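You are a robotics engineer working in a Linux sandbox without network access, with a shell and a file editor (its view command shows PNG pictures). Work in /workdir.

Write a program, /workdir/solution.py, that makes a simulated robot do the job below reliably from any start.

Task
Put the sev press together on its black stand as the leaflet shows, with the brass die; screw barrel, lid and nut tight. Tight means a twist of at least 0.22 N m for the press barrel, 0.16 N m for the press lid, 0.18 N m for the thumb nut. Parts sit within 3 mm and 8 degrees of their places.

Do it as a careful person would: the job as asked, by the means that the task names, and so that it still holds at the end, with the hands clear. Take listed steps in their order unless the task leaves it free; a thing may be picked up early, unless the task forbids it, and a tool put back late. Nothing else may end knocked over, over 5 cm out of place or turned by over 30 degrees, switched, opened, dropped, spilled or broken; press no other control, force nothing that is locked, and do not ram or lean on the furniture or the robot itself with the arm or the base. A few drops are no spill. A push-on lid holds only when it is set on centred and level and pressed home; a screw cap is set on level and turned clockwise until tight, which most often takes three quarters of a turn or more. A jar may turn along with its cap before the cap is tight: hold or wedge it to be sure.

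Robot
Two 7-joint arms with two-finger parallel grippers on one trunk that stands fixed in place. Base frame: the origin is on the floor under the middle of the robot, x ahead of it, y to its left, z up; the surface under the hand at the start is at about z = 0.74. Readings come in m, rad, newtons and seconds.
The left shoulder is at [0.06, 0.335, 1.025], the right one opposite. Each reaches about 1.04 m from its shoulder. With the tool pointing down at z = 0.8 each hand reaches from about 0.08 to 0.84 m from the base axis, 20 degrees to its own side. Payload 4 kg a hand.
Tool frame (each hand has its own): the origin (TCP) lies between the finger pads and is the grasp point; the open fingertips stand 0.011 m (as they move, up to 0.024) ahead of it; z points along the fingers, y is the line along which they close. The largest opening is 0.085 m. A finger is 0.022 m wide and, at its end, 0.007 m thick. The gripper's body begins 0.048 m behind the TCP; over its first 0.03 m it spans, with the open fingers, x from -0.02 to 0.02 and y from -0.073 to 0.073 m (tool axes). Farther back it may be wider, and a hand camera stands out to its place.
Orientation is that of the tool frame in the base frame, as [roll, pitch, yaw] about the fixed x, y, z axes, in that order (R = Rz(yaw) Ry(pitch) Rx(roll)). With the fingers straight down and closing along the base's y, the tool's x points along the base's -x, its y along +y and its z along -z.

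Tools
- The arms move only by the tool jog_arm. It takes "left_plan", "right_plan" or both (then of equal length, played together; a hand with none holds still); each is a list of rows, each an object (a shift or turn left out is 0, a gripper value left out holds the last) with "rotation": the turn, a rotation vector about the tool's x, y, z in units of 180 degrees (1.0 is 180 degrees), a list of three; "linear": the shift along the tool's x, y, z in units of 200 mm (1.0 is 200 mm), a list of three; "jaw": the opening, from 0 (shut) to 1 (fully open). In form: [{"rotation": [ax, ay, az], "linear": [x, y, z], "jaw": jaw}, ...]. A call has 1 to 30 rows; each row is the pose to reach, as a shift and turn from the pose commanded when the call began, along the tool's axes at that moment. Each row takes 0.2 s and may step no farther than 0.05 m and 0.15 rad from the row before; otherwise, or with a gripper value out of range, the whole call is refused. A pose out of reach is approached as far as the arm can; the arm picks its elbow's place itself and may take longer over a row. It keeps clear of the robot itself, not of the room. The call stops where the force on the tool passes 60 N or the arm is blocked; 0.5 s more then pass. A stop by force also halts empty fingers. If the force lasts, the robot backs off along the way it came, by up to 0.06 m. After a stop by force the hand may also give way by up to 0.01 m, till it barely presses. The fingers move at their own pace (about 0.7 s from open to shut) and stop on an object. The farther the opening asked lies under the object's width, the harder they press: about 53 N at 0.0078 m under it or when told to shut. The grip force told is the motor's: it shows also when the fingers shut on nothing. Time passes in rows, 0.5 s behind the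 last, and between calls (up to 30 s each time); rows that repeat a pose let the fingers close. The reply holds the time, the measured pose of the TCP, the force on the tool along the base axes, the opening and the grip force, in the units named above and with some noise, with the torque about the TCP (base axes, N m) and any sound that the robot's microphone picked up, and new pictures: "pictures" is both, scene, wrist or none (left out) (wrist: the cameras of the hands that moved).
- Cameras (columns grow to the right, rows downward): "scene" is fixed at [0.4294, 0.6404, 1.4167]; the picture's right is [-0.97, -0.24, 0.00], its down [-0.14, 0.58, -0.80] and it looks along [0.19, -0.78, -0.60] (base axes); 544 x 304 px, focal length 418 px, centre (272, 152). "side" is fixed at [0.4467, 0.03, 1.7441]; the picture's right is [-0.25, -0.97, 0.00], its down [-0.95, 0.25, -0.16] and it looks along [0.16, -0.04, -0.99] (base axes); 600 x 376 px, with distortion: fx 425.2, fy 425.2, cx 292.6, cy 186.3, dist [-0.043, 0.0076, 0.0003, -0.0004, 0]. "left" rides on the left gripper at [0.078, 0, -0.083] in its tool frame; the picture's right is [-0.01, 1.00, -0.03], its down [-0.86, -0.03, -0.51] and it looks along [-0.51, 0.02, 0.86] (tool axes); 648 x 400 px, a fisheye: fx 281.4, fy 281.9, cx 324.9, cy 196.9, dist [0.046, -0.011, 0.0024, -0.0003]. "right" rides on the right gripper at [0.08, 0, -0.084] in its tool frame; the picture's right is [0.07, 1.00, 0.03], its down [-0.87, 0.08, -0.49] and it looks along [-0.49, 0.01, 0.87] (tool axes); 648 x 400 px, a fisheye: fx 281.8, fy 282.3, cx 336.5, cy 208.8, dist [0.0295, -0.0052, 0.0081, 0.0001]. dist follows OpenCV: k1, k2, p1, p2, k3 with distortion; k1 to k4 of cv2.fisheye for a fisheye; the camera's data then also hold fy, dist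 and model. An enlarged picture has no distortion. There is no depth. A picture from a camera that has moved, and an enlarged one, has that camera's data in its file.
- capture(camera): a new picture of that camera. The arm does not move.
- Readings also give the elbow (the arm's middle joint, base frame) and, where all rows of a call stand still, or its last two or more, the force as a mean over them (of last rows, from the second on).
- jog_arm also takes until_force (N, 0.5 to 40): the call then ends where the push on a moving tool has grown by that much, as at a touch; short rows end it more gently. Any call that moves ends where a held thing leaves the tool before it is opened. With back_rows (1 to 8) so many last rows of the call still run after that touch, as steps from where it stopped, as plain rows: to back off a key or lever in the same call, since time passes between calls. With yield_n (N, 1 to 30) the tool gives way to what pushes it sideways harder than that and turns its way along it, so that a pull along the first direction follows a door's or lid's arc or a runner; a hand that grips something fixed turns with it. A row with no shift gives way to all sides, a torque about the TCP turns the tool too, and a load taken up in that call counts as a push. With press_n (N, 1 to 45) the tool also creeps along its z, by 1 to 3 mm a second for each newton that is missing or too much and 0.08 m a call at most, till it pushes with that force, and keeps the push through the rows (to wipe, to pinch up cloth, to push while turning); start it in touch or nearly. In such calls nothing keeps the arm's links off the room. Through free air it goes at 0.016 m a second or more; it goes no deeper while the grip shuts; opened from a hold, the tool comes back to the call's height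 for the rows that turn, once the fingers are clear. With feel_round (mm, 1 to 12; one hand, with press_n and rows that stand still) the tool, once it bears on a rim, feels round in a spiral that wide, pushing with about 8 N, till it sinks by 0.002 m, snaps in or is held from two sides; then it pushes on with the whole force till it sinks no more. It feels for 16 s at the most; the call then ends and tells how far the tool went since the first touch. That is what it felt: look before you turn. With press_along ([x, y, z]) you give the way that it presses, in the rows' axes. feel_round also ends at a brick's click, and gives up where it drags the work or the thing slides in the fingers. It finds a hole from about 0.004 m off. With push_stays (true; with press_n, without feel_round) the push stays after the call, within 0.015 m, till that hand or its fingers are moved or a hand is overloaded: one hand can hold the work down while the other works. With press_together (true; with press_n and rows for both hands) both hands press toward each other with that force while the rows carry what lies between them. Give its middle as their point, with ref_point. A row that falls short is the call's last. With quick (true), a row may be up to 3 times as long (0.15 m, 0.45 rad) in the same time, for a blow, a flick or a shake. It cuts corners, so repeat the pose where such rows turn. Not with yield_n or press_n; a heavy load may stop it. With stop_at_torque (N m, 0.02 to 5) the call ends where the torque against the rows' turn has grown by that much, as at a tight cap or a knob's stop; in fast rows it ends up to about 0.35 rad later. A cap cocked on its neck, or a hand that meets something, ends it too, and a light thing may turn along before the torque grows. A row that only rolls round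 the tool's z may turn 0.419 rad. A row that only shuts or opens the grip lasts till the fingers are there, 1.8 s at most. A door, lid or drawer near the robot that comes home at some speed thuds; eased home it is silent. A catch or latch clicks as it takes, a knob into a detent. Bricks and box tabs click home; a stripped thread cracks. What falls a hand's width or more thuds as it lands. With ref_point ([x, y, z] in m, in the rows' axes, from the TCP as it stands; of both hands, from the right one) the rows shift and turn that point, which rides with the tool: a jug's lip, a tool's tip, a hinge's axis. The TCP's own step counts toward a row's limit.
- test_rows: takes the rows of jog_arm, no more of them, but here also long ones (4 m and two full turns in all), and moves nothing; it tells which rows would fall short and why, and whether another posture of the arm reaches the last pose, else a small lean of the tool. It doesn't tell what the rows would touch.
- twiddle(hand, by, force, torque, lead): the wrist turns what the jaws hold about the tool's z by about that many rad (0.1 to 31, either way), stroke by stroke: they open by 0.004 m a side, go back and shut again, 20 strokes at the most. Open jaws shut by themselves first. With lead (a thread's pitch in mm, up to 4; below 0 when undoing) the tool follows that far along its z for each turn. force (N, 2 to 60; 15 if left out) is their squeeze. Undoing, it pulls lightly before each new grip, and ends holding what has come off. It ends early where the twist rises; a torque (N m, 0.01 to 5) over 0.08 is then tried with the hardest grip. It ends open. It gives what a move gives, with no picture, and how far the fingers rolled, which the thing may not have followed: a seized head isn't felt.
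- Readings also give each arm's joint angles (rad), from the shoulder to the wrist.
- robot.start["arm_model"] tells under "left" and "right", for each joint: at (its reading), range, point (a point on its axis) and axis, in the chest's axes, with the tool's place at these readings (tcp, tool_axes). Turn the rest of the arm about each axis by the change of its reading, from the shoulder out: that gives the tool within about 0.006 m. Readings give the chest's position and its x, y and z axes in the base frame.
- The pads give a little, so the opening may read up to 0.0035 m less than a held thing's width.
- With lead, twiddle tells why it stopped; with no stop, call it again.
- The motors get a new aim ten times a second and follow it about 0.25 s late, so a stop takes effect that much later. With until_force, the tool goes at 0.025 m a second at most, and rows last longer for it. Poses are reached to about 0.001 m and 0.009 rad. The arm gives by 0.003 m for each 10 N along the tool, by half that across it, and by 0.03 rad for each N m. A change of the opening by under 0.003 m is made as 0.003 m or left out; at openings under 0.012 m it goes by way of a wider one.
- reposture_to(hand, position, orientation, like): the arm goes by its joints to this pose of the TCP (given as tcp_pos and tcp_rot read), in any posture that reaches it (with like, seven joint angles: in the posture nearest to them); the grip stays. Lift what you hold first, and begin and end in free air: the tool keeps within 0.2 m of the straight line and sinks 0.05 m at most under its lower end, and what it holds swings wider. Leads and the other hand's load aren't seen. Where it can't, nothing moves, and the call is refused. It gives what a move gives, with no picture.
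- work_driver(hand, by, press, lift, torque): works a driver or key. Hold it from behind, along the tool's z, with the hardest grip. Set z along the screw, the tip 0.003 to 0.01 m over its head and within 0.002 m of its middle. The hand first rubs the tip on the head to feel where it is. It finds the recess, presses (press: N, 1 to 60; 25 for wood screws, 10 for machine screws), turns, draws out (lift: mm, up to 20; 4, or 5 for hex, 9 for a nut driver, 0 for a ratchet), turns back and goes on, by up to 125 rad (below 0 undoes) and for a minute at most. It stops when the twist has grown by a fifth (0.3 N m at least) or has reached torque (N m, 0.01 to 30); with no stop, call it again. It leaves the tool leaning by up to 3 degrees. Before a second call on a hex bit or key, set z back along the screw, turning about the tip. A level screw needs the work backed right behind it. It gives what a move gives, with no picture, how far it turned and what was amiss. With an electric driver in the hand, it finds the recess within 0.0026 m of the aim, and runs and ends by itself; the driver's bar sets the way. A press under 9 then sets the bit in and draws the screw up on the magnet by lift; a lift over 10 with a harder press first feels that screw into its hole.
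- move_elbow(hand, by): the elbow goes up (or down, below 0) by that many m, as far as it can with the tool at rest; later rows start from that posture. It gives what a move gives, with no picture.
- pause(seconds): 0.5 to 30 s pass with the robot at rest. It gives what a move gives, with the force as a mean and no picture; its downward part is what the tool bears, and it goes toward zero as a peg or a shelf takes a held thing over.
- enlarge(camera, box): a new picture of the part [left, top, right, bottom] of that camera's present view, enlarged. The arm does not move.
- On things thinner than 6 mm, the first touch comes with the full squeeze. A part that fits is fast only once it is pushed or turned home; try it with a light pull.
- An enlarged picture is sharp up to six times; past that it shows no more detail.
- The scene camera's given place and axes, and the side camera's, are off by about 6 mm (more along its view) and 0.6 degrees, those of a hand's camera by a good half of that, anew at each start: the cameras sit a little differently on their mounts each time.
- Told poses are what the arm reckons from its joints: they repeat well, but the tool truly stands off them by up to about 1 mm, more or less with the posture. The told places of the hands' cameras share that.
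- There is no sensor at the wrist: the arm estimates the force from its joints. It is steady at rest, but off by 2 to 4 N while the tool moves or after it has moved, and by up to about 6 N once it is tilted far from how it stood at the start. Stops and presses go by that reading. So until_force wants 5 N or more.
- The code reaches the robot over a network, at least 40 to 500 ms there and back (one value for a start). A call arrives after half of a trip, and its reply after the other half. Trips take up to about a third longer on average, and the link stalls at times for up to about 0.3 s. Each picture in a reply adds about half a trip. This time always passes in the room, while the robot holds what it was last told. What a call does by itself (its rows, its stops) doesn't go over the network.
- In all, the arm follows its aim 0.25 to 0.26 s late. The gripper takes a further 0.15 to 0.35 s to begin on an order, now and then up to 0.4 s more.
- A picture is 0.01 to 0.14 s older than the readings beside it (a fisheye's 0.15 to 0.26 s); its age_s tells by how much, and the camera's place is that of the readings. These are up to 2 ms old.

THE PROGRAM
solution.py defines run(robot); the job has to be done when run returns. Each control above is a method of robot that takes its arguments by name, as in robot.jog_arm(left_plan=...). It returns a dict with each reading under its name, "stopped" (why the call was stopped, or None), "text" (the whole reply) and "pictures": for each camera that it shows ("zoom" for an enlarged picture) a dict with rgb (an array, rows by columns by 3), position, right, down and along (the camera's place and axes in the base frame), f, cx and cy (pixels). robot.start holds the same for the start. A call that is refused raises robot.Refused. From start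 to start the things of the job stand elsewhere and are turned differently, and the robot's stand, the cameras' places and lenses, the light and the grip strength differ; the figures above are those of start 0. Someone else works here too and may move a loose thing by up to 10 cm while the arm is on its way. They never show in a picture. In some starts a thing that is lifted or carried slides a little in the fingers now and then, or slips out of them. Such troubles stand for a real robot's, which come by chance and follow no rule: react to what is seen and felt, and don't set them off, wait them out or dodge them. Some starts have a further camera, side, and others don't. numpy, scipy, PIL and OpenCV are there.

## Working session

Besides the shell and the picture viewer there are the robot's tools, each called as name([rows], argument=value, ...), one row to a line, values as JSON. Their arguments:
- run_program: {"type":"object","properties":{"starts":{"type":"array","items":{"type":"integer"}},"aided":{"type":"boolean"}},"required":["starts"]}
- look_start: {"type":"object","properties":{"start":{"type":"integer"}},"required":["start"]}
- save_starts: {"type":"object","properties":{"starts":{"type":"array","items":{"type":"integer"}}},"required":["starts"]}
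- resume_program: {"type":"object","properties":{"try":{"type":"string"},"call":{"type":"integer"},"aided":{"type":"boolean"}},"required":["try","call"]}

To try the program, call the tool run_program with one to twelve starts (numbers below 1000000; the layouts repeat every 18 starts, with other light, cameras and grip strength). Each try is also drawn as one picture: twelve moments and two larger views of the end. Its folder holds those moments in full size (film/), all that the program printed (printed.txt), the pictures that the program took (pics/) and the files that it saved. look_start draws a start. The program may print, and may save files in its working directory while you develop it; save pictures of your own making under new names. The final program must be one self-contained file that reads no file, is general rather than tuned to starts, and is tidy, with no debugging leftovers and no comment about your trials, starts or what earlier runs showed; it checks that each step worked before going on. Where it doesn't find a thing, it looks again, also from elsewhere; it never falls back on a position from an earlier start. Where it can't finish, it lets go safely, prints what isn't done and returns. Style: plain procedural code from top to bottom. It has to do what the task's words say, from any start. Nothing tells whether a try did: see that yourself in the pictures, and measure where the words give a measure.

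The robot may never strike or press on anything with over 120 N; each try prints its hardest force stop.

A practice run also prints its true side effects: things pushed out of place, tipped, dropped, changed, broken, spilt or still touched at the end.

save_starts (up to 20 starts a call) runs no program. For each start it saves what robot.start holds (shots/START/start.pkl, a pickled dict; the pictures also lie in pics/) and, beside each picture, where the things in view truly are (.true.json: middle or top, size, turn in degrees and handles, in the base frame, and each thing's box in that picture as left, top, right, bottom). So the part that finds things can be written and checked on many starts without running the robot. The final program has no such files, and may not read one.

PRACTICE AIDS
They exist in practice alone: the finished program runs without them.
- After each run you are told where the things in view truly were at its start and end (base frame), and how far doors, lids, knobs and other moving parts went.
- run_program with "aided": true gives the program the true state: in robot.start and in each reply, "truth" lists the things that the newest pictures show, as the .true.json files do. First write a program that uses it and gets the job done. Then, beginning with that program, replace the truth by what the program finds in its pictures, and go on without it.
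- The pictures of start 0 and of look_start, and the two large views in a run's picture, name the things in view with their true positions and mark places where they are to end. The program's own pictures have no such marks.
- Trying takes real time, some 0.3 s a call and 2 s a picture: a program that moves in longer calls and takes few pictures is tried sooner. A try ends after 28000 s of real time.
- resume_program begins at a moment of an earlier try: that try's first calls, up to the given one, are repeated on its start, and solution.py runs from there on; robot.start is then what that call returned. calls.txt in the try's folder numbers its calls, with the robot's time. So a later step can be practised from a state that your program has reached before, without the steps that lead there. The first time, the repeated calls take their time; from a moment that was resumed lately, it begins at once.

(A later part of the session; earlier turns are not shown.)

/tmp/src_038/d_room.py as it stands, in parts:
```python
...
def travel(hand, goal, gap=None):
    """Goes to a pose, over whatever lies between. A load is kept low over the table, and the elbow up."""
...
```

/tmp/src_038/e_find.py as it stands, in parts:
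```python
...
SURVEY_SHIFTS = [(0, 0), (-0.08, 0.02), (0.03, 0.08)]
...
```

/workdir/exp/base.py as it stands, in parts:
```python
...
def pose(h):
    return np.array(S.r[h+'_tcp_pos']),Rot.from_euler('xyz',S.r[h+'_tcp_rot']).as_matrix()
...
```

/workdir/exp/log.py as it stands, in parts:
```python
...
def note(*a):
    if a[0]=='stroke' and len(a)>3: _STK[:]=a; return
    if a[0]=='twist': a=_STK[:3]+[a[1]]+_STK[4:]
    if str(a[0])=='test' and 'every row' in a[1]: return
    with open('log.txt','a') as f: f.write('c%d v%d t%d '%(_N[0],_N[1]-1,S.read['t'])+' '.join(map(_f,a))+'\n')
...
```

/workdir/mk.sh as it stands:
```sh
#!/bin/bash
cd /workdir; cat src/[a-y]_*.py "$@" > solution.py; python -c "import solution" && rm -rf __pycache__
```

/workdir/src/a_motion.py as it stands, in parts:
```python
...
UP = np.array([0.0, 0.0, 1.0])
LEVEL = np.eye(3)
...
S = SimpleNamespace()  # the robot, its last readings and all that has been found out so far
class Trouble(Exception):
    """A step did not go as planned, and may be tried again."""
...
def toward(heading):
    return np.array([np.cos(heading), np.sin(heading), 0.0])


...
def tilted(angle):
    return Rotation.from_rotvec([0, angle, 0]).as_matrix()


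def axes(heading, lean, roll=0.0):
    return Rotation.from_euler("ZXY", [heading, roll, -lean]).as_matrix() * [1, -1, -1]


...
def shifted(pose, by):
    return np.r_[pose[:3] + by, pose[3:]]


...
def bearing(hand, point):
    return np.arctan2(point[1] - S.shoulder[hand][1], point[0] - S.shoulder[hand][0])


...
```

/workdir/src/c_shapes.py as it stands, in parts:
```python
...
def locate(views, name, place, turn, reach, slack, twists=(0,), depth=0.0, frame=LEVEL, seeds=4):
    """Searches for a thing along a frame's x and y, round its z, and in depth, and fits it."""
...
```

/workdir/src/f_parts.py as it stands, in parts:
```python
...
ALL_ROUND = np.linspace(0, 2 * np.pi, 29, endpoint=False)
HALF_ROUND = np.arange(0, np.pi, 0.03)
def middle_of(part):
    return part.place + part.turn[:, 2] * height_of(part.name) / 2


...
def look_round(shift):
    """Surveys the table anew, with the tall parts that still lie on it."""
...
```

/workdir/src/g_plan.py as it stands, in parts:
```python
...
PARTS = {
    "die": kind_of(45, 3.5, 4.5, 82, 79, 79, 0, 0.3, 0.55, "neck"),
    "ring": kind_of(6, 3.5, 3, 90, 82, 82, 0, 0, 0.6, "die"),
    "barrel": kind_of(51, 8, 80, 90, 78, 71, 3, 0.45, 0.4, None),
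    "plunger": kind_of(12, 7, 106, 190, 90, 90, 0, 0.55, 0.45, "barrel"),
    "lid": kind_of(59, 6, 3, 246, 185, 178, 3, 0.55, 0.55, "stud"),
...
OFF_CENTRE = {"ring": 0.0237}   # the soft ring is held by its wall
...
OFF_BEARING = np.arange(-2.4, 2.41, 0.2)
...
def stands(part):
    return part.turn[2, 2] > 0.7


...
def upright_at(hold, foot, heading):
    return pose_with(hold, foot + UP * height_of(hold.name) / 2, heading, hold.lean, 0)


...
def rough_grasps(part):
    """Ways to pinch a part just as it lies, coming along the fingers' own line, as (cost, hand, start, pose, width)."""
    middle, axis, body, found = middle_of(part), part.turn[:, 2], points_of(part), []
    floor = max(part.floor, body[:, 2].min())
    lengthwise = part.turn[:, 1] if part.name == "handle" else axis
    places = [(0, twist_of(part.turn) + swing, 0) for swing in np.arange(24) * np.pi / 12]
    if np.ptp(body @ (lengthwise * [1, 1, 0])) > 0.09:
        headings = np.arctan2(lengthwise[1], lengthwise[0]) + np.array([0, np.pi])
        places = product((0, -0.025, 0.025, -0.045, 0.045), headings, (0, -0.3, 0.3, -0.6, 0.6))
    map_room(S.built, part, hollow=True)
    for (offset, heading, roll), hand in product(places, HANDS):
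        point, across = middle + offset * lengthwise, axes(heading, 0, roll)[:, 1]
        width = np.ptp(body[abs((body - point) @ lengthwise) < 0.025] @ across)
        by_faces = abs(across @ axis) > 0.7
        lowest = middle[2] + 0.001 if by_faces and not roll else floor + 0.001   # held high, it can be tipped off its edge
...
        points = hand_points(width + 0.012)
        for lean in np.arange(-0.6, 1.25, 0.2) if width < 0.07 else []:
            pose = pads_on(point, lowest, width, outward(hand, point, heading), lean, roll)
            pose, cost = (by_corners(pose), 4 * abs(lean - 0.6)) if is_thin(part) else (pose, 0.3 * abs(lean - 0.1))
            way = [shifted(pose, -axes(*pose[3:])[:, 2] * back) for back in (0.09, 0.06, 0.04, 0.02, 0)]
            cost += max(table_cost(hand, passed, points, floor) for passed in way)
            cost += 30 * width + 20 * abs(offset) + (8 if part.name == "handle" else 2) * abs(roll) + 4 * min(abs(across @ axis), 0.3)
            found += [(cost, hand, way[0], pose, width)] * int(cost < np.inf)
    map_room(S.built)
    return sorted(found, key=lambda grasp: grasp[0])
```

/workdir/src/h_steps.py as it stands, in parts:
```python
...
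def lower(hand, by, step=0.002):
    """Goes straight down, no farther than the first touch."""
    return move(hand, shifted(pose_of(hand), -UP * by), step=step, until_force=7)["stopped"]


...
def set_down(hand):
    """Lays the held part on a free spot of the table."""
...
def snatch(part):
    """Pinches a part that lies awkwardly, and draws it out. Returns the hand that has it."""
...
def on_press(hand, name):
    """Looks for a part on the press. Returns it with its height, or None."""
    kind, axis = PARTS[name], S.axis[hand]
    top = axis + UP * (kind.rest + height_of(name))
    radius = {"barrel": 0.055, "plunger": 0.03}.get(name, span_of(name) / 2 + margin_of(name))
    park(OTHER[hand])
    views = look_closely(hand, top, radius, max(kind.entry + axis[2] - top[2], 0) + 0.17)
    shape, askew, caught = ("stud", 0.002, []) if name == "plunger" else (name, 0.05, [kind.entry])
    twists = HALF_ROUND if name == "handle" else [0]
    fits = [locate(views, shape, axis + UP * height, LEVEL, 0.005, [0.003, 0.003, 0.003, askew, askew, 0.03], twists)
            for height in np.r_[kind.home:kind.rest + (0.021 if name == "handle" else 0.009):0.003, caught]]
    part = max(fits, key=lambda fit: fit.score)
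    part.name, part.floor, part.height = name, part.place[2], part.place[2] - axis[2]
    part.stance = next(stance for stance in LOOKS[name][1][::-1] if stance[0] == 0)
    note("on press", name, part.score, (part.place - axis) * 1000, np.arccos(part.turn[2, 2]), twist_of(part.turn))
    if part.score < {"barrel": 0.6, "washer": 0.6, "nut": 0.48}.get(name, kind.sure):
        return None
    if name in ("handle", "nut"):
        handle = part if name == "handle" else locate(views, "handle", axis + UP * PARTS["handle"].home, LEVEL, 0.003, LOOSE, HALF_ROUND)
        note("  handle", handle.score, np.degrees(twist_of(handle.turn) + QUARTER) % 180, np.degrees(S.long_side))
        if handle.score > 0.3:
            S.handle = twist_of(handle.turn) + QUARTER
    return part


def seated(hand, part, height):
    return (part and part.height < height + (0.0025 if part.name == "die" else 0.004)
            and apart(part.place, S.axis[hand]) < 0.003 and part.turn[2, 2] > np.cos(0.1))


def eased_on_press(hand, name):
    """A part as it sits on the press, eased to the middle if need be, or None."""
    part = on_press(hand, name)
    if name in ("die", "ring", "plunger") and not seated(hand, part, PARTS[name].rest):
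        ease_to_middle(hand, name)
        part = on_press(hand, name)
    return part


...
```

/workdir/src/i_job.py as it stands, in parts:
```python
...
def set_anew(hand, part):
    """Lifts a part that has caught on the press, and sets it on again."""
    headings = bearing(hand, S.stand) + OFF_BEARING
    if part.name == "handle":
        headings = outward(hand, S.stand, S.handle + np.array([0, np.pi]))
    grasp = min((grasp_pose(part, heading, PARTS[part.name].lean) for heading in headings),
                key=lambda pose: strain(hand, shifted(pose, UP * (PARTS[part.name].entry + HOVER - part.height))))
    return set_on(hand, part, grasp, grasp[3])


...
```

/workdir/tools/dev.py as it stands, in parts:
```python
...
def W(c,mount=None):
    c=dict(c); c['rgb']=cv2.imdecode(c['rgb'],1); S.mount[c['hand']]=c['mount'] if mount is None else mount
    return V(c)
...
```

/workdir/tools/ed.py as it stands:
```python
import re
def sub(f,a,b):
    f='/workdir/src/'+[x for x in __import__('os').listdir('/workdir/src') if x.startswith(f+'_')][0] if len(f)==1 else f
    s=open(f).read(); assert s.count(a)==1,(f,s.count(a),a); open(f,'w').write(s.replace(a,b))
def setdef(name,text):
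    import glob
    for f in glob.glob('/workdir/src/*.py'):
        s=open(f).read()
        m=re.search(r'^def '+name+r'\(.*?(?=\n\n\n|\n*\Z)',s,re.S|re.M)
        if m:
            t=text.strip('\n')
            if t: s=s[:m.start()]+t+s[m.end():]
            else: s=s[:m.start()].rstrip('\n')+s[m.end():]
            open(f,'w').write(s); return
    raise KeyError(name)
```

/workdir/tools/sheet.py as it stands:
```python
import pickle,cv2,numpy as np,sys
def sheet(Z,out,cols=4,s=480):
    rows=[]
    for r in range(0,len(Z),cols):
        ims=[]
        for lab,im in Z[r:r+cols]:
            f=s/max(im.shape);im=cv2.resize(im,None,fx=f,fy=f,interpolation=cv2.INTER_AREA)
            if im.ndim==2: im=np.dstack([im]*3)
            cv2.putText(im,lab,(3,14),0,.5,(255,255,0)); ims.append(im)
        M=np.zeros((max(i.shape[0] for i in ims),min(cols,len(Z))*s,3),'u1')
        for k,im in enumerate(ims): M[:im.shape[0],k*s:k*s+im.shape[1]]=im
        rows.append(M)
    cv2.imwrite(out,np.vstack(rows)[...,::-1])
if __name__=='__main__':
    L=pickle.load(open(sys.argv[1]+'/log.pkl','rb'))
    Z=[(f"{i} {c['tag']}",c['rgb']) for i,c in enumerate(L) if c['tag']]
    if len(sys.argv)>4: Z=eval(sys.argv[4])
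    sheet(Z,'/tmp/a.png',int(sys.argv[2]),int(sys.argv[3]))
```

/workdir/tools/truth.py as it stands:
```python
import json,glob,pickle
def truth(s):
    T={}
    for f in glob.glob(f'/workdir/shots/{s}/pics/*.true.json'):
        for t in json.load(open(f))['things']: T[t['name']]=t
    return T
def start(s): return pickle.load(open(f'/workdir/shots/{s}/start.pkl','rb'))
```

View /tmp/o.png

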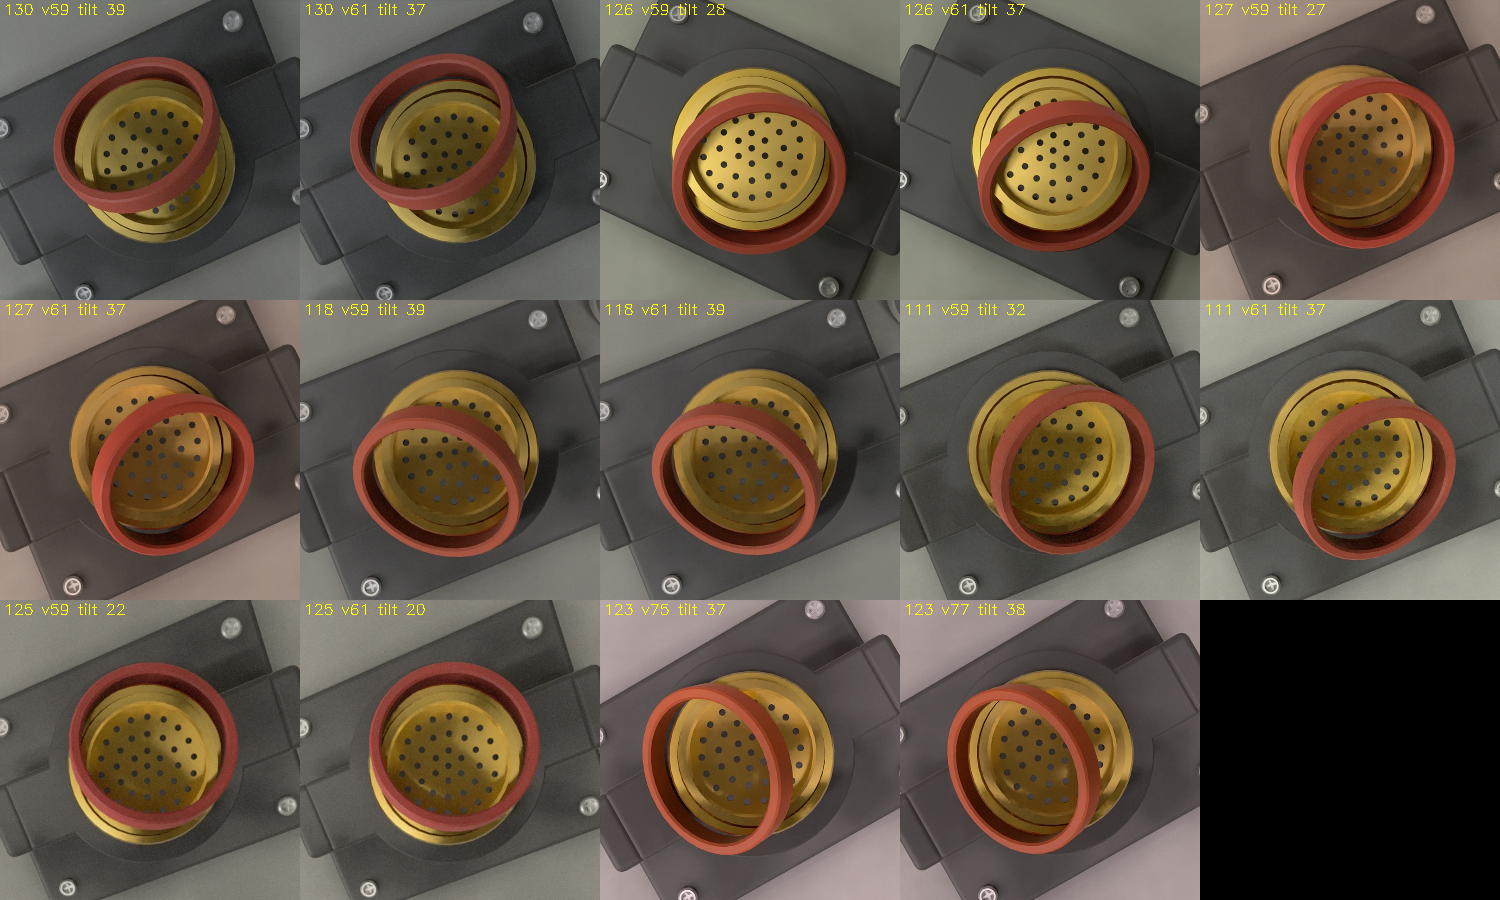

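```bash
cd /workdir && cat > /tmp/t43.py <<'E'
exec(open('/workdir/tools/dev.py').read())
C=pickle.load(open('/tmp/ringcases.pkl','rb'))
seen={}
for run,i,cs,st in C:
    seen[run]=seen.get(run,0)+1
    if seen[run]>4 and seen[run]%5: continue
    vs=[W(c) for c in cs]; axis=st['axis'][cs[0]['hand']]; t=cs[0]['truth']['ring']; t0=time.time()
    flat=max((locate(vs,'ring',axis+UP*h,LEVEL,.005,[.003,.003,.003,.05,.05,.03]) for h in (.082,.085,.088,.09)),key=lambda f:f.score)
    fits=[locate(vs,'ring',axis+UP*.085,tilted(a),.017,[.003,.003,.003,.1,.1,.05],ALL_ROUND) for a in (.3,.47,.64)]
    b=max(fits,key=lambda f:f.score)
    print(run[-3:],i,t['tilt'],'flat %.2f'%flat.score,np.array([f.score for f in fits]),'%.0f'%np.degrees(np.arccos(b.turn[2,2])),((middle_of(b)-t['centre'])*1e3).round(1),'%.0fs'%(time.time()-t0))
E
python /tmp/t43.py; sed -n '/ASKEW/,$p' runs/040_start126/log.txt | grep -B3 "no way" | cut -c1-130 | head -12
```

```text
130 59 39 flat 0.46 [0.47 0.55 0.66] 39 [-0.9  0.6 -1.2] 2s
130 61 37 flat 0.44 [0.45 0.47 0.68] 37 [-1.2  0.4 -0.7] 2s
130 63 37 flat 0.45 [0.45 0.45 0.63] 37 [-0.1 -0.8 -0.8] 2s
130 65 36 flat 0.45 [0.46 0.45 0.68] 36 [ 0.3 -1.  -0.9] 2s
126 59 28 flat 0.57 [0.62 0.76 0.56] 29 [ 0.  -0.6 -0.3] 2s
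126 61 37 flat 0.55 [0.57 0.54 0.71] 38 [ 0.5 -0.5  0.2] 2s
126 63 37 flat 0.56 [0.57 0.54 0.7 ] 38 [ 0.4 -0.6  0.3] 2s
126 65 37 flat 0.55 [0.56 0.54 0.7 ] 37 [-0.3 -0.7  0. ] 2s
126 99 37 flat 0.46 [0.48 0.44 0.61] 38 [-0.6 -0.  -1.1] 2s
126 130 37 flat 0.46 [0.46 0.5  0.65] 38 [-0.8  0.3 -0.5] 2s
126 181 38 flat 0.61 [0.61 0.64 0.82] 38 [ 0.6 -0.1 -0.1] 2s
126 212 37 flat 0.61 [0.58 0.69 0.83] 38 [0.5 0.3 0.6] 2s
126 244 31 flat 0.48 [0.52 0.7  0.51] 30 [-0.3  0.5 -1.6] 2s
126 328 38 flat 0.49 [0.52 0.49 0.73] 38 [ 0.2  1.2 -1.1] 2s
127 59 27 flat 0.55 [0.7  0.68 0.63] 21 [ 0.7  2.4 -1.4] 2s
127 61 37 flat 0.56 [0.51 0.55 0.81] 37 [ 0.3  1.4 -1.7] 2s
127 63 37 flat 0.62 [0.64 0.66 0.88] 37 [ 0.3  0.  -0.2] 2s
127 65 37 flat 0.61 [0.64 0.64 0.88] 38 [-0.1 -0.2 -0.2] 2s
127 68 38 flat 0.52 [0.53 0.55 0.61] 37 [-0.6  2.   0.6] 2s
118 59 39 flat 0.55 [0.57 0.53 0.65] 35 [-0.2 -0.9 -0.4] 2s
118 61 39 flat 0.52 [0.55 0.54 0.81] 38 [-0.1  0.7 -0.5] 2s
118 63 39 flat 0.47 [0.47 0.52 0.74] 38 [0.  0.6 0. ] 2s
118 65 38 flat 0.48 [0.51 0.51 0.69] 37 [-0.5 -0.5 -1.1] 2s
118 87 37 flat 0.49 [0.49 0.54 0.75] 38 [-0.8  0.1 -0.4] 2s
111 59 32 flat 0.49 [0.51 0.66 0.73] 34 [-0.1 -0.6 -0.3] 2s
111 61 37 flat 0.51 [0.48 0.49 0.73] 38 [-0.  -0.   0.6] 2s
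111 63 37 flat 0.55 [0.54 0.56 0.8 ] 38 [-0.4  0.3  0.9] 2s
111 65 37 flat 0.54 [0.57 0.56 0.8 ] 37 [ 0.2  0.4 -0. ] 2s
125 59 22 flat 0.47 [0.56 0.47 0.46] 16 [-1.4  0.8 -2.1] 2s
125 61 20 flat 0.49 [0.59 0.5  0.48] 15 [-0.4  0.7 -2.4] 2s
125 63 20 flat 0.61 [0.82 0.57 0.55] 19 [ 1.1 -0.7 -1.3] 2s
125 97 38 flat 0.49 [0.49 0.53 0.69] 39 [ 0.7 -1.   0.2] 2s
125 99 38 flat 0.49 [0.51 0.5  0.65] 39 [ 0.7 -1.   0.4] 2s
123 75 37 flat 0.51 [0.52 0.55 0.83] 37 [-0.9  1.1 -1.3] 2s
123 77 38 flat 0.51 [0.52 0.57 0.82] 37 [-0.4 -0.  -2.1] 2s
123 79 38 flat 0.53 [0.52 0.57 0.8 ] 38 [-0.4  0.2 -1.3] 2s
123 81 38 flat 0.53 [0.52 0.59 0.82] 38 [-1.   0.4 -2. ] 2s
123 113 0 flat 0.37 [0.41 0.41 0.4 ] 27 [269.3  67.7  82.9] 2s
123 62 29 flat 0.53 [0.53 0.79 0.53] 28 [-1.1  0.6 -2.1] 2s
123 64 38 flat 0.52 [0.5  0.54 0.74] 39 [-1.3  0.1 -1.5] 2s
123 66 38 flat 0.46 [0.48 0.43 0.63] 39 [ 0.  -0.4 -0.9] 2s
123 68 39 flat 0.50 [0.47 0.45 0.58] 39 [-0.1 -0.3 -0.3] 2s
123 90 180 flat 0.47 [0.51 0.51 0.48] 26 [  71.9 -109.7   81.7] 2s
120 62 0 flat 0.72 [0.61 0.53 0.51] 13 [0.2 0.7 1.6] 2s
121 62 0 flat 0.87 [0.72 0.63 0.6 ] 14 [ 0.1 -0.3  3.1] 2s
122 74 0 flat 0.91 [0.71 0.64 0.64] 16 [-1.5 -3.   2.9] 2s
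124 62 0 flat 0.87 [0.66 0.65 0.61] 19 [-0.5 -0.1  3.8] 2s
128 62 0 flat 0.84 [0.76 0.61 0.58] 11 [-0.1 -0.5  2.3] 2s
c237 v84 t458 guess ring 0 [0.6845 -0.0655 0.8156] 0.7403
c243 v86 t463 inspect ring [0.5847] 0 [0.6856 -0.0651 0.8136] -0.0008 0.9458
c243 v86 t463 leaning 0.6461 1.388 0.152 [0.6832 -0.0654 0.8209]
c243 v86 t463 TROUBLE there is no way to take the ring
--
c348 v120 t662 guess ring 0 [0.6844 -0.0654 0.8159] 0.7434
c354 v122 t667 inspect ring [0.6444] 0 [0.6854 -0.0653 0.8158] -0 0.9075
c354 v122 t667 leaning 0.6654 1.12 0.3453 [0.683 -0.0655 0.8263]
c354 v122 t667 TROUBLE there is no way to take the ring
--
c469 v149 t851 guess ring 0 [0.6837 -0.0641 0.8157] 0.7341
c475 v151 t857 inspect ring [0.6074] 0 [0.6851 -0.0651 0.8149] -0.0001 0.9221
```

```bash
cd /workdir && python - <<'E'
exec(open('tools/ed.py').read())
sub('h','''    part = max(fits, key=lambda fit: fit.score)
    part.name, part.floor''','''    if name == "ring":   # it may hang askew over the die
        fits += [locate(views, name, axis + UP * (kind.rest + 0.003), tilted(tilt), 0.017, slack, ALL_ROUND)
                 for tilt in (0.35, 0.5, 0.65)]
    part = max(fits, key=lambda fit: fit.score)
    part.name, part.floor''')
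sub('h','''    twists = HALF_ROUND if name == "handle" else [0]
    fits = [locate(views, shape, axis + UP * height, LEVEL, 0.005, [0.003, 0.003, 0.003, askew, askew, 0.03], twists)''','''    slack, twists = [0.003, 0.003, 0.003, askew, askew, 0.03], HALF_ROUND if name == "handle" else [0]
    fits = [locate(views, shape, axis + UP * height, LEVEL, 0.005, slack, twists)''')
sub('h','''    if name in ("die", "ring", "plunger") and not seated(hand, part, PARTS[name].rest):''','''    hooked = part and part.turn[2, 2] < np.cos(0.25)
    if name in ("die", "ring", "plunger") and not hooked and not seated(hand, part, PARTS[name].rest):''')
sub('i','''    headings = bearing(hand, S.stand) + OFF_BEARING
    if part.name == "handle":''','''    if part.name == "ring":   # a grip on a ring that hangs askew is good only for taking it off
        part.floor = S.table + PARTS["ring"].entry
        set_down(snatch(part))
        raise Trouble("the ring hung askew over the die")
    headings = bearing(hand, S.stand) + OFF_BEARING
    if part.name == "handle":''')
sub('g','''        if part.name in OFF_CENTRE and stands(part):
            inward = across - axis * (across @ axis)
            point, width = middle - OFF_CENTRE[part.name] * inward / np.linalg.norm(inward), 0.012
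            lowest = point[2] - 0.002
''','''        if by_wall:
            inward = across - axis * (across @ axis)
            point, width = middle - OFF_CENTRE[part.name] * inward / np.linalg.norm(inward), 0.012
            lowest = max(point[2] - 0.006, floor + 0.001)
''')
sub('g','''    lengthwise = part.turn[:, 1] if''','''    by_wall = part.name in OFF_CENTRE and stands(part)
    lengthwise = part.turn[:, 1] if''')
sub('g','''            way = [shifted(pose, -axes(*pose[3:])[:, 2] * back)''','''            if by_wall:
                cost = 4 * abs(lean) + 400 * (lowest - point[2])
            way = [shifted(pose, -axes(*pose[3:])[:, 2] * back)''')
E
cat > exp/askew.py <<'E'

_UNTIL='barrel'; _LIMIT=2100
_slide_on=slide_on; _ASK=[1,1]
def slide_on(hand,heading):
    hold=S.holds[hand]
    if hold.name=='ring' and _ASK:
        _ASK.pop(); a=S.read['t']*7; off=toward(a)*(.003+.004*len(_ASK)+.002*(a%1))
        travel(hand,upright_at(hold,S.axis[hand]+UP*.12+off,heading)); lower(hand,.028); note('ASKEW',off*1000); return
    _slide_on(hand,heading)
def take_stock(): look_round(SURVEY_SHIFTS[0])
E
./mk.sh exp/log.py exp/askew.py
```

```text
(no output)
```

run_program(starts=[130,126,127,118,125], aided=true)

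```text
start 130: the program ran to its end; ended at 499 s after 249 calls; force stops 0; side effects: none; picture: runs/041_start130/film.png
truly, at the start (base frame, m): fine sev die middle [0.36, 0.159, 0.739], turned 157.0 degrees; sealing ring middle [0.5, 0.04, 0.738], turned 4.0 degrees; press plunger middle [0.428, -0.09, 0.812], turned 168.0 degrees; rubber buffer middle [0.593, -0.166, 0.741], turned 14.0 degrees; press handle middle [0.76, -0.185, 0.743], turned -43.0 degrees; steel washer middle [0.609, -0.035, 0.749], turned 91.0 degrees; press barrel middle [0.529, 0.197, 0.762], turned -138.0 degrees; press lid middle [0.438, 0.088, 0.743], turned 165.0 degrees; thumb nut middle [0.712, 0.222, 0.74], turned 59.0 degrees; star die middle [0.57, 0.312, 0.739], turned -104.0 degrees; ribbon die middle [0.515, 0.425, 0.739], turned -139.0 degrees; washer rest middle [0.606, -0.031, 0.741], turned -102.0 degrees; narrow spacer middle [0.639, 0.453, 0.74], turned -134.0 degrees; wide spacer middle [0.557, 0.528, 0.746], turned -104.0 degrees
truly, at the end (base frame, m): fine sev die middle [0.628, 0.097, 0.818], turned 137.0 degrees; sealing ring middle [0.628, 0.097, 0.82], turned 128.0 degrees; press plunger middle [0.428, -0.09, 0.812], turned 168.0 degrees; rubber buffer middle [0.593, -0.166, 0.741], turned 14.0 degrees; press handle middle [0.76, -0.185, 0.743], turned -43.0 degrees; steel washer middle [0.609, -0.035, 0.749], turned 91.0 degrees; press barrel middle [0.529, 0.197, 0.762], turned -138.0 degrees; press lid middle [0.438, 0.088, 0.743], turned 165.0 degrees; thumb nut middle [0.712, 0.222, 0.74], turned 59.0 degrees; ribbon die middle [0.515, 0.425, 0.739], turned -139.0 degrees; star die middle [0.57, 0.312, 0.739], turned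 -104.0 degrees; wide spacer middle [0.557, 0.528, 0.746], turned -104.0 degrees; narrow spacer middle [0.639, 0.453, 0.74], turned -134.0 degrees; end collar middle [0.513, 0.573, 0.738], turned -81.0 degrees; washer rest middle [0.606, -0.031, 0.741], turned -102.0 degrees; narrow spacer middle [0.621, 0.562, 0.74], turned -47.0 degrees
the ring hung askew over the die; trying again
Not done: barrel, plunger, lid, buffer, handle, washer, nut (dev end).

start 126: the program ran to its end; ended at 883 s after 513 calls; force stops 0; side effects: none; picture: runs/041_start126/film.png
truly, at the start (base frame, m): fine sev die middle [0.563, 0.061, 0.745], turned -4.0 degrees; sealing ring middle [0.779, -0.19, 0.744], turned 43.0 degrees; press plunger middle [0.579, -0.04, 0.818], turned 28.0 degrees; rubber buffer middle [0.504, -0.128, 0.747], turned -121.0 degrees; press handle middle [0.676, -0.208, 0.749], turned 25.0 degrees; steel washer middle [0.813, 0.058, 0.755], turned -103.0 degrees; press barrel middle [0.745, 0.163, 0.769], turned 156.0 degrees; press lid middle [0.581, -0.195, 0.749], turned -12.0 degrees; thumb nut middle [0.64, 0.054, 0.746], turned -4.0 degrees; star die middle [0.581, 0.133, 0.745], turned -91.0 degrees; ribbon die middle [0.591, 0.273, 0.745], turned -54.0 degrees
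truly, at the end (base frame, m): fine sev die middle [0.692, -0.06, 0.824], turned -37.0 degrees; sealing ring middle [0.692, -0.059, 0.826], turned 5.0 degrees; press plunger middle [0.579, -0.04, 0.818], turned 28.0 degrees; rubber buffer middle [0.504, -0.128, 0.747], turned -121.0 degrees; press handle middle [0.676, -0.208, 0.749], turned 25.0 degrees; steel washer middle [0.813, 0.058, 0.755], turned -103.0 degrees; press barrel middle [0.745, 0.163, 0.769], turned 156.0 degrees; press lid middle [0.581, -0.195, 0.749], turned -12.0 degrees; thumb nut middle [0.64, 0.054, 0.746], turned -4.0 degrees; ribbon die middle [0.591, 0.273, 0.745], turned -54.0 degrees; star die middle [0.581, 0.133, 0.745], turned -91.0 degrees; wide spacer middle [0.633, 0.376, 0.752], turned -109.0 degrees; narrow spacer middle [0.691, 0.331, 0.746], turned -97.0 degrees; end collar middle [0.609, 0.456, 0.744], turned -82.0 degrees; narrow spacer middle [0.718, 0.413, 0.746], turned -86.0 degrees; knurled nut middle [0.772, 0.292, 0.746], turned -68.0 degrees
the ring hung askew over the die; trying again
the ring hung askew over the die; trying again
the ring did not stay on the press; trying again
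a part has slipped out of the fingers; trying again
Not done: barrel, plunger, lid, buffer, handle, washer, nut (dev end).

start 127: the program ran to its end; ended at 630 s after 329 calls; force stops 0; side effects: none; picture: runs/041_start127/film.png
truly, at the start (base frame, m): fine sev die middle [0.758, -0.184, 0.745], turned 122.0 degrees; sealing ring middle [0.497, 0.084, 0.744], turned 13.0 degrees; press plunger middle [0.673, -0.12, 0.818], turned 163.0 degrees; rubber buffer middle [0.569, 0.005, 0.747], turned 135.0 degrees; press handle middle [0.505, -0.278, 0.749], turned 168.0 degrees; steel washer middle [0.463, -0.015, 0.755], turned 128.0 degrees; press barrel middle [0.713, 0.239, 0.768], turned -176.0 degrees; press lid middle [0.57, 0.147, 0.749], turned -175.0 degrees; thumb nut middle [0.789, 0.003, 0.746], turned -177.0 degrees; washer rest middle [0.468, -0.012, 0.747], turned -49.0 degrees; star die middle [0.543, 0.256, 0.745], turned -106.0 degrees; ribbon die middle [0.568, 0.324, 0.745], turned -49.0 degrees
truly, at the end (base frame, m): fine sev die middle [0.667, 0.06, 0.824], turned 155.0 degrees; sealing ring middle [0.668, 0.061, 0.826], turned 78.0 degrees; press plunger middle [0.673, -0.12, 0.818], turned 163.0 degrees; rubber buffer middle [0.569, 0.005, 0.747], turned 135.0 degrees; press handle middle [0.505, -0.278, 0.749], turned 168.0 degrees; steel washer middle [0.463, -0.015, 0.755], turned 128.0 degrees; press barrel middle [0.713, 0.239, 0.768], turned -176.0 degrees; press lid middle [0.57, 0.147, 0.749], turned -175.0 degrees; thumb nut middle [0.789, 0.003, 0.746], turned -177.0 degrees; wide spacer middle [0.535, 0.418, 0.752], turned -95.0 degrees; ribbon die middle [0.568, 0.324, 0.745], turned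 -49.0 degrees; star die middle [0.543, 0.256, 0.745], turned -106.0 degrees; narrow spacer middle [0.619, 0.447, 0.746], turned -45.0 degrees; washer rest middle [0.468, -0.012, 0.747], turned -49.0 degrees; end collar middle [0.576, 0.567, 0.744], turned -50.0 degrees; narrow spacer middle [0.634, 0.537, 0.746], turned -76.0 degrees
the ring hung askew over the die; trying again
the ring hung askew over the die; trying again
Not done: barrel, plunger, lid, buffer, handle, washer, nut (dev end).

start 118: the program ran to its end; ended at 781 s after 382 calls; force stops 0; side effects: none; picture: runs/041_start118/film.png
truly, at the start (base frame, m): fine sev die middle [0.702, 0.356, 0.75], turned 172.0 degrees; sealing ring middle [0.618, 0.11, 0.748], turned -4.0 degrees; press plunger middle [0.557, -0.208, 0.822], turned 21.0 degrees; rubber buffer middle [0.56, -0.055, 0.751], turned 133.0 degrees; press handle middle [0.496, 0.177, 0.753], turned 47.0 degrees; steel washer middle [0.75, 0.209, 0.759], turned 75.0 degrees; press barrel middle [0.748, -0.087, 0.773], turned -56.0 degrees; press lid middle [0.632, -0.051, 0.753], turned 119.0 degrees; thumb nut middle [0.502, -0.133, 0.75], turned 150.0 degrees; star die middle [0.627, 0.212, 0.75], turned -148.0 degrees; ribbon die middle [0.591, 0.296, 0.75], turned -63.0 degrees
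truly, at the end (base frame, m): fine sev die middle [0.701, 0.058, 0.829], turned 136.0 degrees; sealing ring middle [0.701, 0.058, 0.83], turned -58.0 degrees; press plunger middle [0.557, -0.208, 0.822], turned 21.0 degrees; rubber buffer middle [0.56, -0.055, 0.751], turned 133.0 degrees; press handle middle [0.496, 0.177, 0.753], turned 47.0 degrees; steel washer middle [0.75, 0.209, 0.759], turned 75.0 degrees; press barrel middle [0.748, -0.087, 0.773], turned -56.0 degrees; press lid middle [0.632, -0.051, 0.753], turned 119.0 degrees; thumb nut middle [0.502, -0.133, 0.75], turned 150.0 degrees; ribbon die middle [0.591, 0.296, 0.75], turned -63.0 degrees; wide spacer middle [0.581, 0.483, 0.756], turned -144.0 degrees; star die middle [0.627, 0.212, 0.75], turned -148.0 degrees; narrow spacer middle [0.656, 0.5, 0.75], turned -61.0 degrees; end collar middle [0.582, 0.578, 0.748], turned -102.0 degrees; narrow spacer middle [0.716, 0.446, 0.75], turned -43.0 degrees; end collar middle [0.64, 0.577, 0.748], turned -110.0 degrees
a part has slipped out of the fingers; trying again
the ring is no longer where it was; trying again
the ring hung askew over the die; trying again
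Not done: barrel, plunger, lid, buffer, handle, washer, nut (dev end).

start 125: the program ran to its end; ended at 935 s after 531 calls; force stops 0; side effects: none; picture: runs/041_start125/film.png
truly, at the start (base frame, m): fine sev die middle [0.538, -0.244, 0.741], turned 110.0 degrees; sealing ring middle [0.493, 0.21, 0.74], turned 108.0 degrees; press plunger middle [0.496, -0.079, 0.814], turned -138.0 degrees; rubber buffer middle [0.382, 0.261, 0.743], turned -154.0 degrees; press handle middle [0.407, 0.11, 0.745], turned 172.0 degrees; steel washer middle [0.613, 0.007, 0.751], turned -50.0 degrees; press barrel middle [0.798, 0.375, 0.764], turned 118.0 degrees; press lid middle [0.656, 0.305, 0.745], turned -143.0 degrees; thumb nut middle [0.545, 0.03, 0.742], turned -145.0 degrees; star die middle [0.596, 0.355, 0.741], turned -101.0 degrees; ribbon die middle [0.479, 0.426, 0.741], turned -97.0 degrees; washer rest middle [0.613, 0.007, 0.743], turned -46.0 degrees
truly, at the end (base frame, m): 
the ring did not stay on the press; trying again
the ring hung askew over the die; trying again
the ring did not stay on the press; trying again
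solution.py:1112: RuntimeWarning: divide by zero encountered in scalar divide
  note("leaning", propped.score, worth(propped) / worth(part), np.arccos(propped.turn[2, 2]), middle_of(propped))
Not done: ring, barrel, plunger, lid, buffer, handle, washer, nut (the ring is nowhere to be seen).
```

```bash
cd /workdir && ls && wc -l src/* && sed -n '/ASKEW/,$p' runs/041_start125/log.txt | grep -E "ASKEW|true ring|on press|inspect ring|leaning|TROUBLE" | cut -c1-220 | head -60
```

```text
exp
mk.sh
pics
runs
shots
solution.py
src
start0
tools
  286 src/a_motion.py
  113 src/b_vision.py
  167 src/c_shapes.py
  192 src/d_room.py
  107 src/e_find.py
  291 src/f_parts.py
  251 src/g_plan.py
  392 src/h_steps.py
  195 src/i_job.py
 1994 total
c120 v58 t242 ASKEW [7.39 -3.99 0]
c126 v59 t248    true ring [0.671, 0.128, 0.824] 39 100
c130 v60 t252 on press ring 0.545 [7.93 -4.01 83.7] 0.674 -0.4305
c157 v61 t293    true ring [0.671, 0.129, 0.824] 39 101
c161 v62 t297 on press ring 0.5621 [8.03 -3.4 83.55] 0.6767 -0.43
c161 v62 t297 TROUBLE the ring did not stay on the press
c171 v64 t322 on press ring 0.5413 [1.14 -0.74 83.34] 0.0514 -0.0004
c192 v65 t354    true ring [0.672, 0.129, 0.823] 38 105
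c195 v66 t356 on press ring 0.7151 [8.76 -3.46 82.66] 0.6755 -0.4235
c223 v66 t395 TROUBLE the ring hung askew over the die
c232 v67 t417    true ring [0.358, -0.025, 0.74] 0 -15
c235 v68 t419 on press ring 0.4233 [0.59 0.48 85.32] 0.3115 1.083
c264 v70 t459 on press ring 0.4538 [0.62 -0.11 83.52] 0.5229 1.087
c277 v80 t499 inspect ring [0.9499] 0 [0.358 -0.0252 0.7394] 0 1
c286 v82 t509 on press die 0.6163 [0.46 -0.8 79.63] 0.0058 0.0001
c295 v84 t522    true ring [0.359, -0.026, 0.74] 0 -14
c298 v84 t530 ASKEW [0.59 -3.75 0]
c303 v85 t534    true ring [0.373, -0.028, 0.763] 99 152
c306 v86 t536    true ring [0.195, -0.014, 0.05] 180 22
c306 v86 t536 on press ring 0.4108 [0.76 0.77 85.81] 0.3587 1.085
c331 v88 t571 on press ring 0.4153 [0.71 0.62 85.73] 0.3231 1.084
c331 v88 t571 TROUBLE the ring did not stay on the press
c341 v90 t590 on press ring 0.5493 [-0.23 -1.64 81.26] 0.0504 0.0006
c365 v92 t625 on press ring 0.5412 [-1.02 -3.57 81.37] 0.0579 0
c384 v104 t677 inspect ring [0.1518] 0 [0.6319 0.0861 0.7481] 0.001 0
c384 v104 t677 leaning 0.1994 0.6106 1.202 [0.6297 0.0756 0.7705]
c400 v108 t700 inspect ring [0.1172] 0 [0.6582 0.1748 0.7488] -0 0
c400 v108 t700 leaning 0.389 -0.5062 1.391 [0.6427 0.1924 0.7728]
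c412 v112 t712 inspect ring [0.0731] 0 [0.6587 0.1316 0.8108] -0 0
c412 v112 t712 leaning 0.0432 0.7148 0.102 [0.6593 0.134 0.8144]
c431 v124 t764 inspect ring [0.1621] 0 [0.6319 0.0868 0.7471] -0.0002 0
c431 v124 t764 leaning 0.1971 0.6917 1.208 [0.6282 0.0758 0.7713]
c446 v128 t785 inspect ring [0.105] 0 [0.6678 0.1783 0.7472] 0.0003 0.0003
c446 v128 t785 leaning 0.0348 0.2253 0.9983 [0.6663 0.1681 0.7705]
c460 v132 t800 inspect ring [0.1288] 0 [0.6586 0.133 0.811] 0 0
c460 v132 t800 leaning 0.0302 0.8811 0.1042 [0.6586 0.1331 0.8155]
c474 v142 t847 inspect ring [0.4234] 0 [0.4792 0.4266 0.7407] -0.0198 0.3868
c474 v142 t847 leaning 0.4153 0.9372 0.0893 [0.479 0.4261 0.7409]
c493 v146 t874 inspect ring [0.1718] 0 [0.6277 0.1762 0.7489] 0.0003 0
c493 v146 t874 leaning 0.1898 0.7354 1.424 [0.6289 0.1933 0.7687]
c513 v150 t903 inspect ring [0.1016] 0 [0.6618 0.1772 0.7484] 0.0006 0
c513 v150 t903 leaning 0.0234 0.2256 0.9578 [0.6596 0.1653 0.7705]
c527 v154 t918 inspect ring [0] 0 [0.6612 0.1321 0.8108] -0 0
c527 v154 t918 leaning 0.0314 inf 0.1013 [0.6593 0.1342 0.8149]
```

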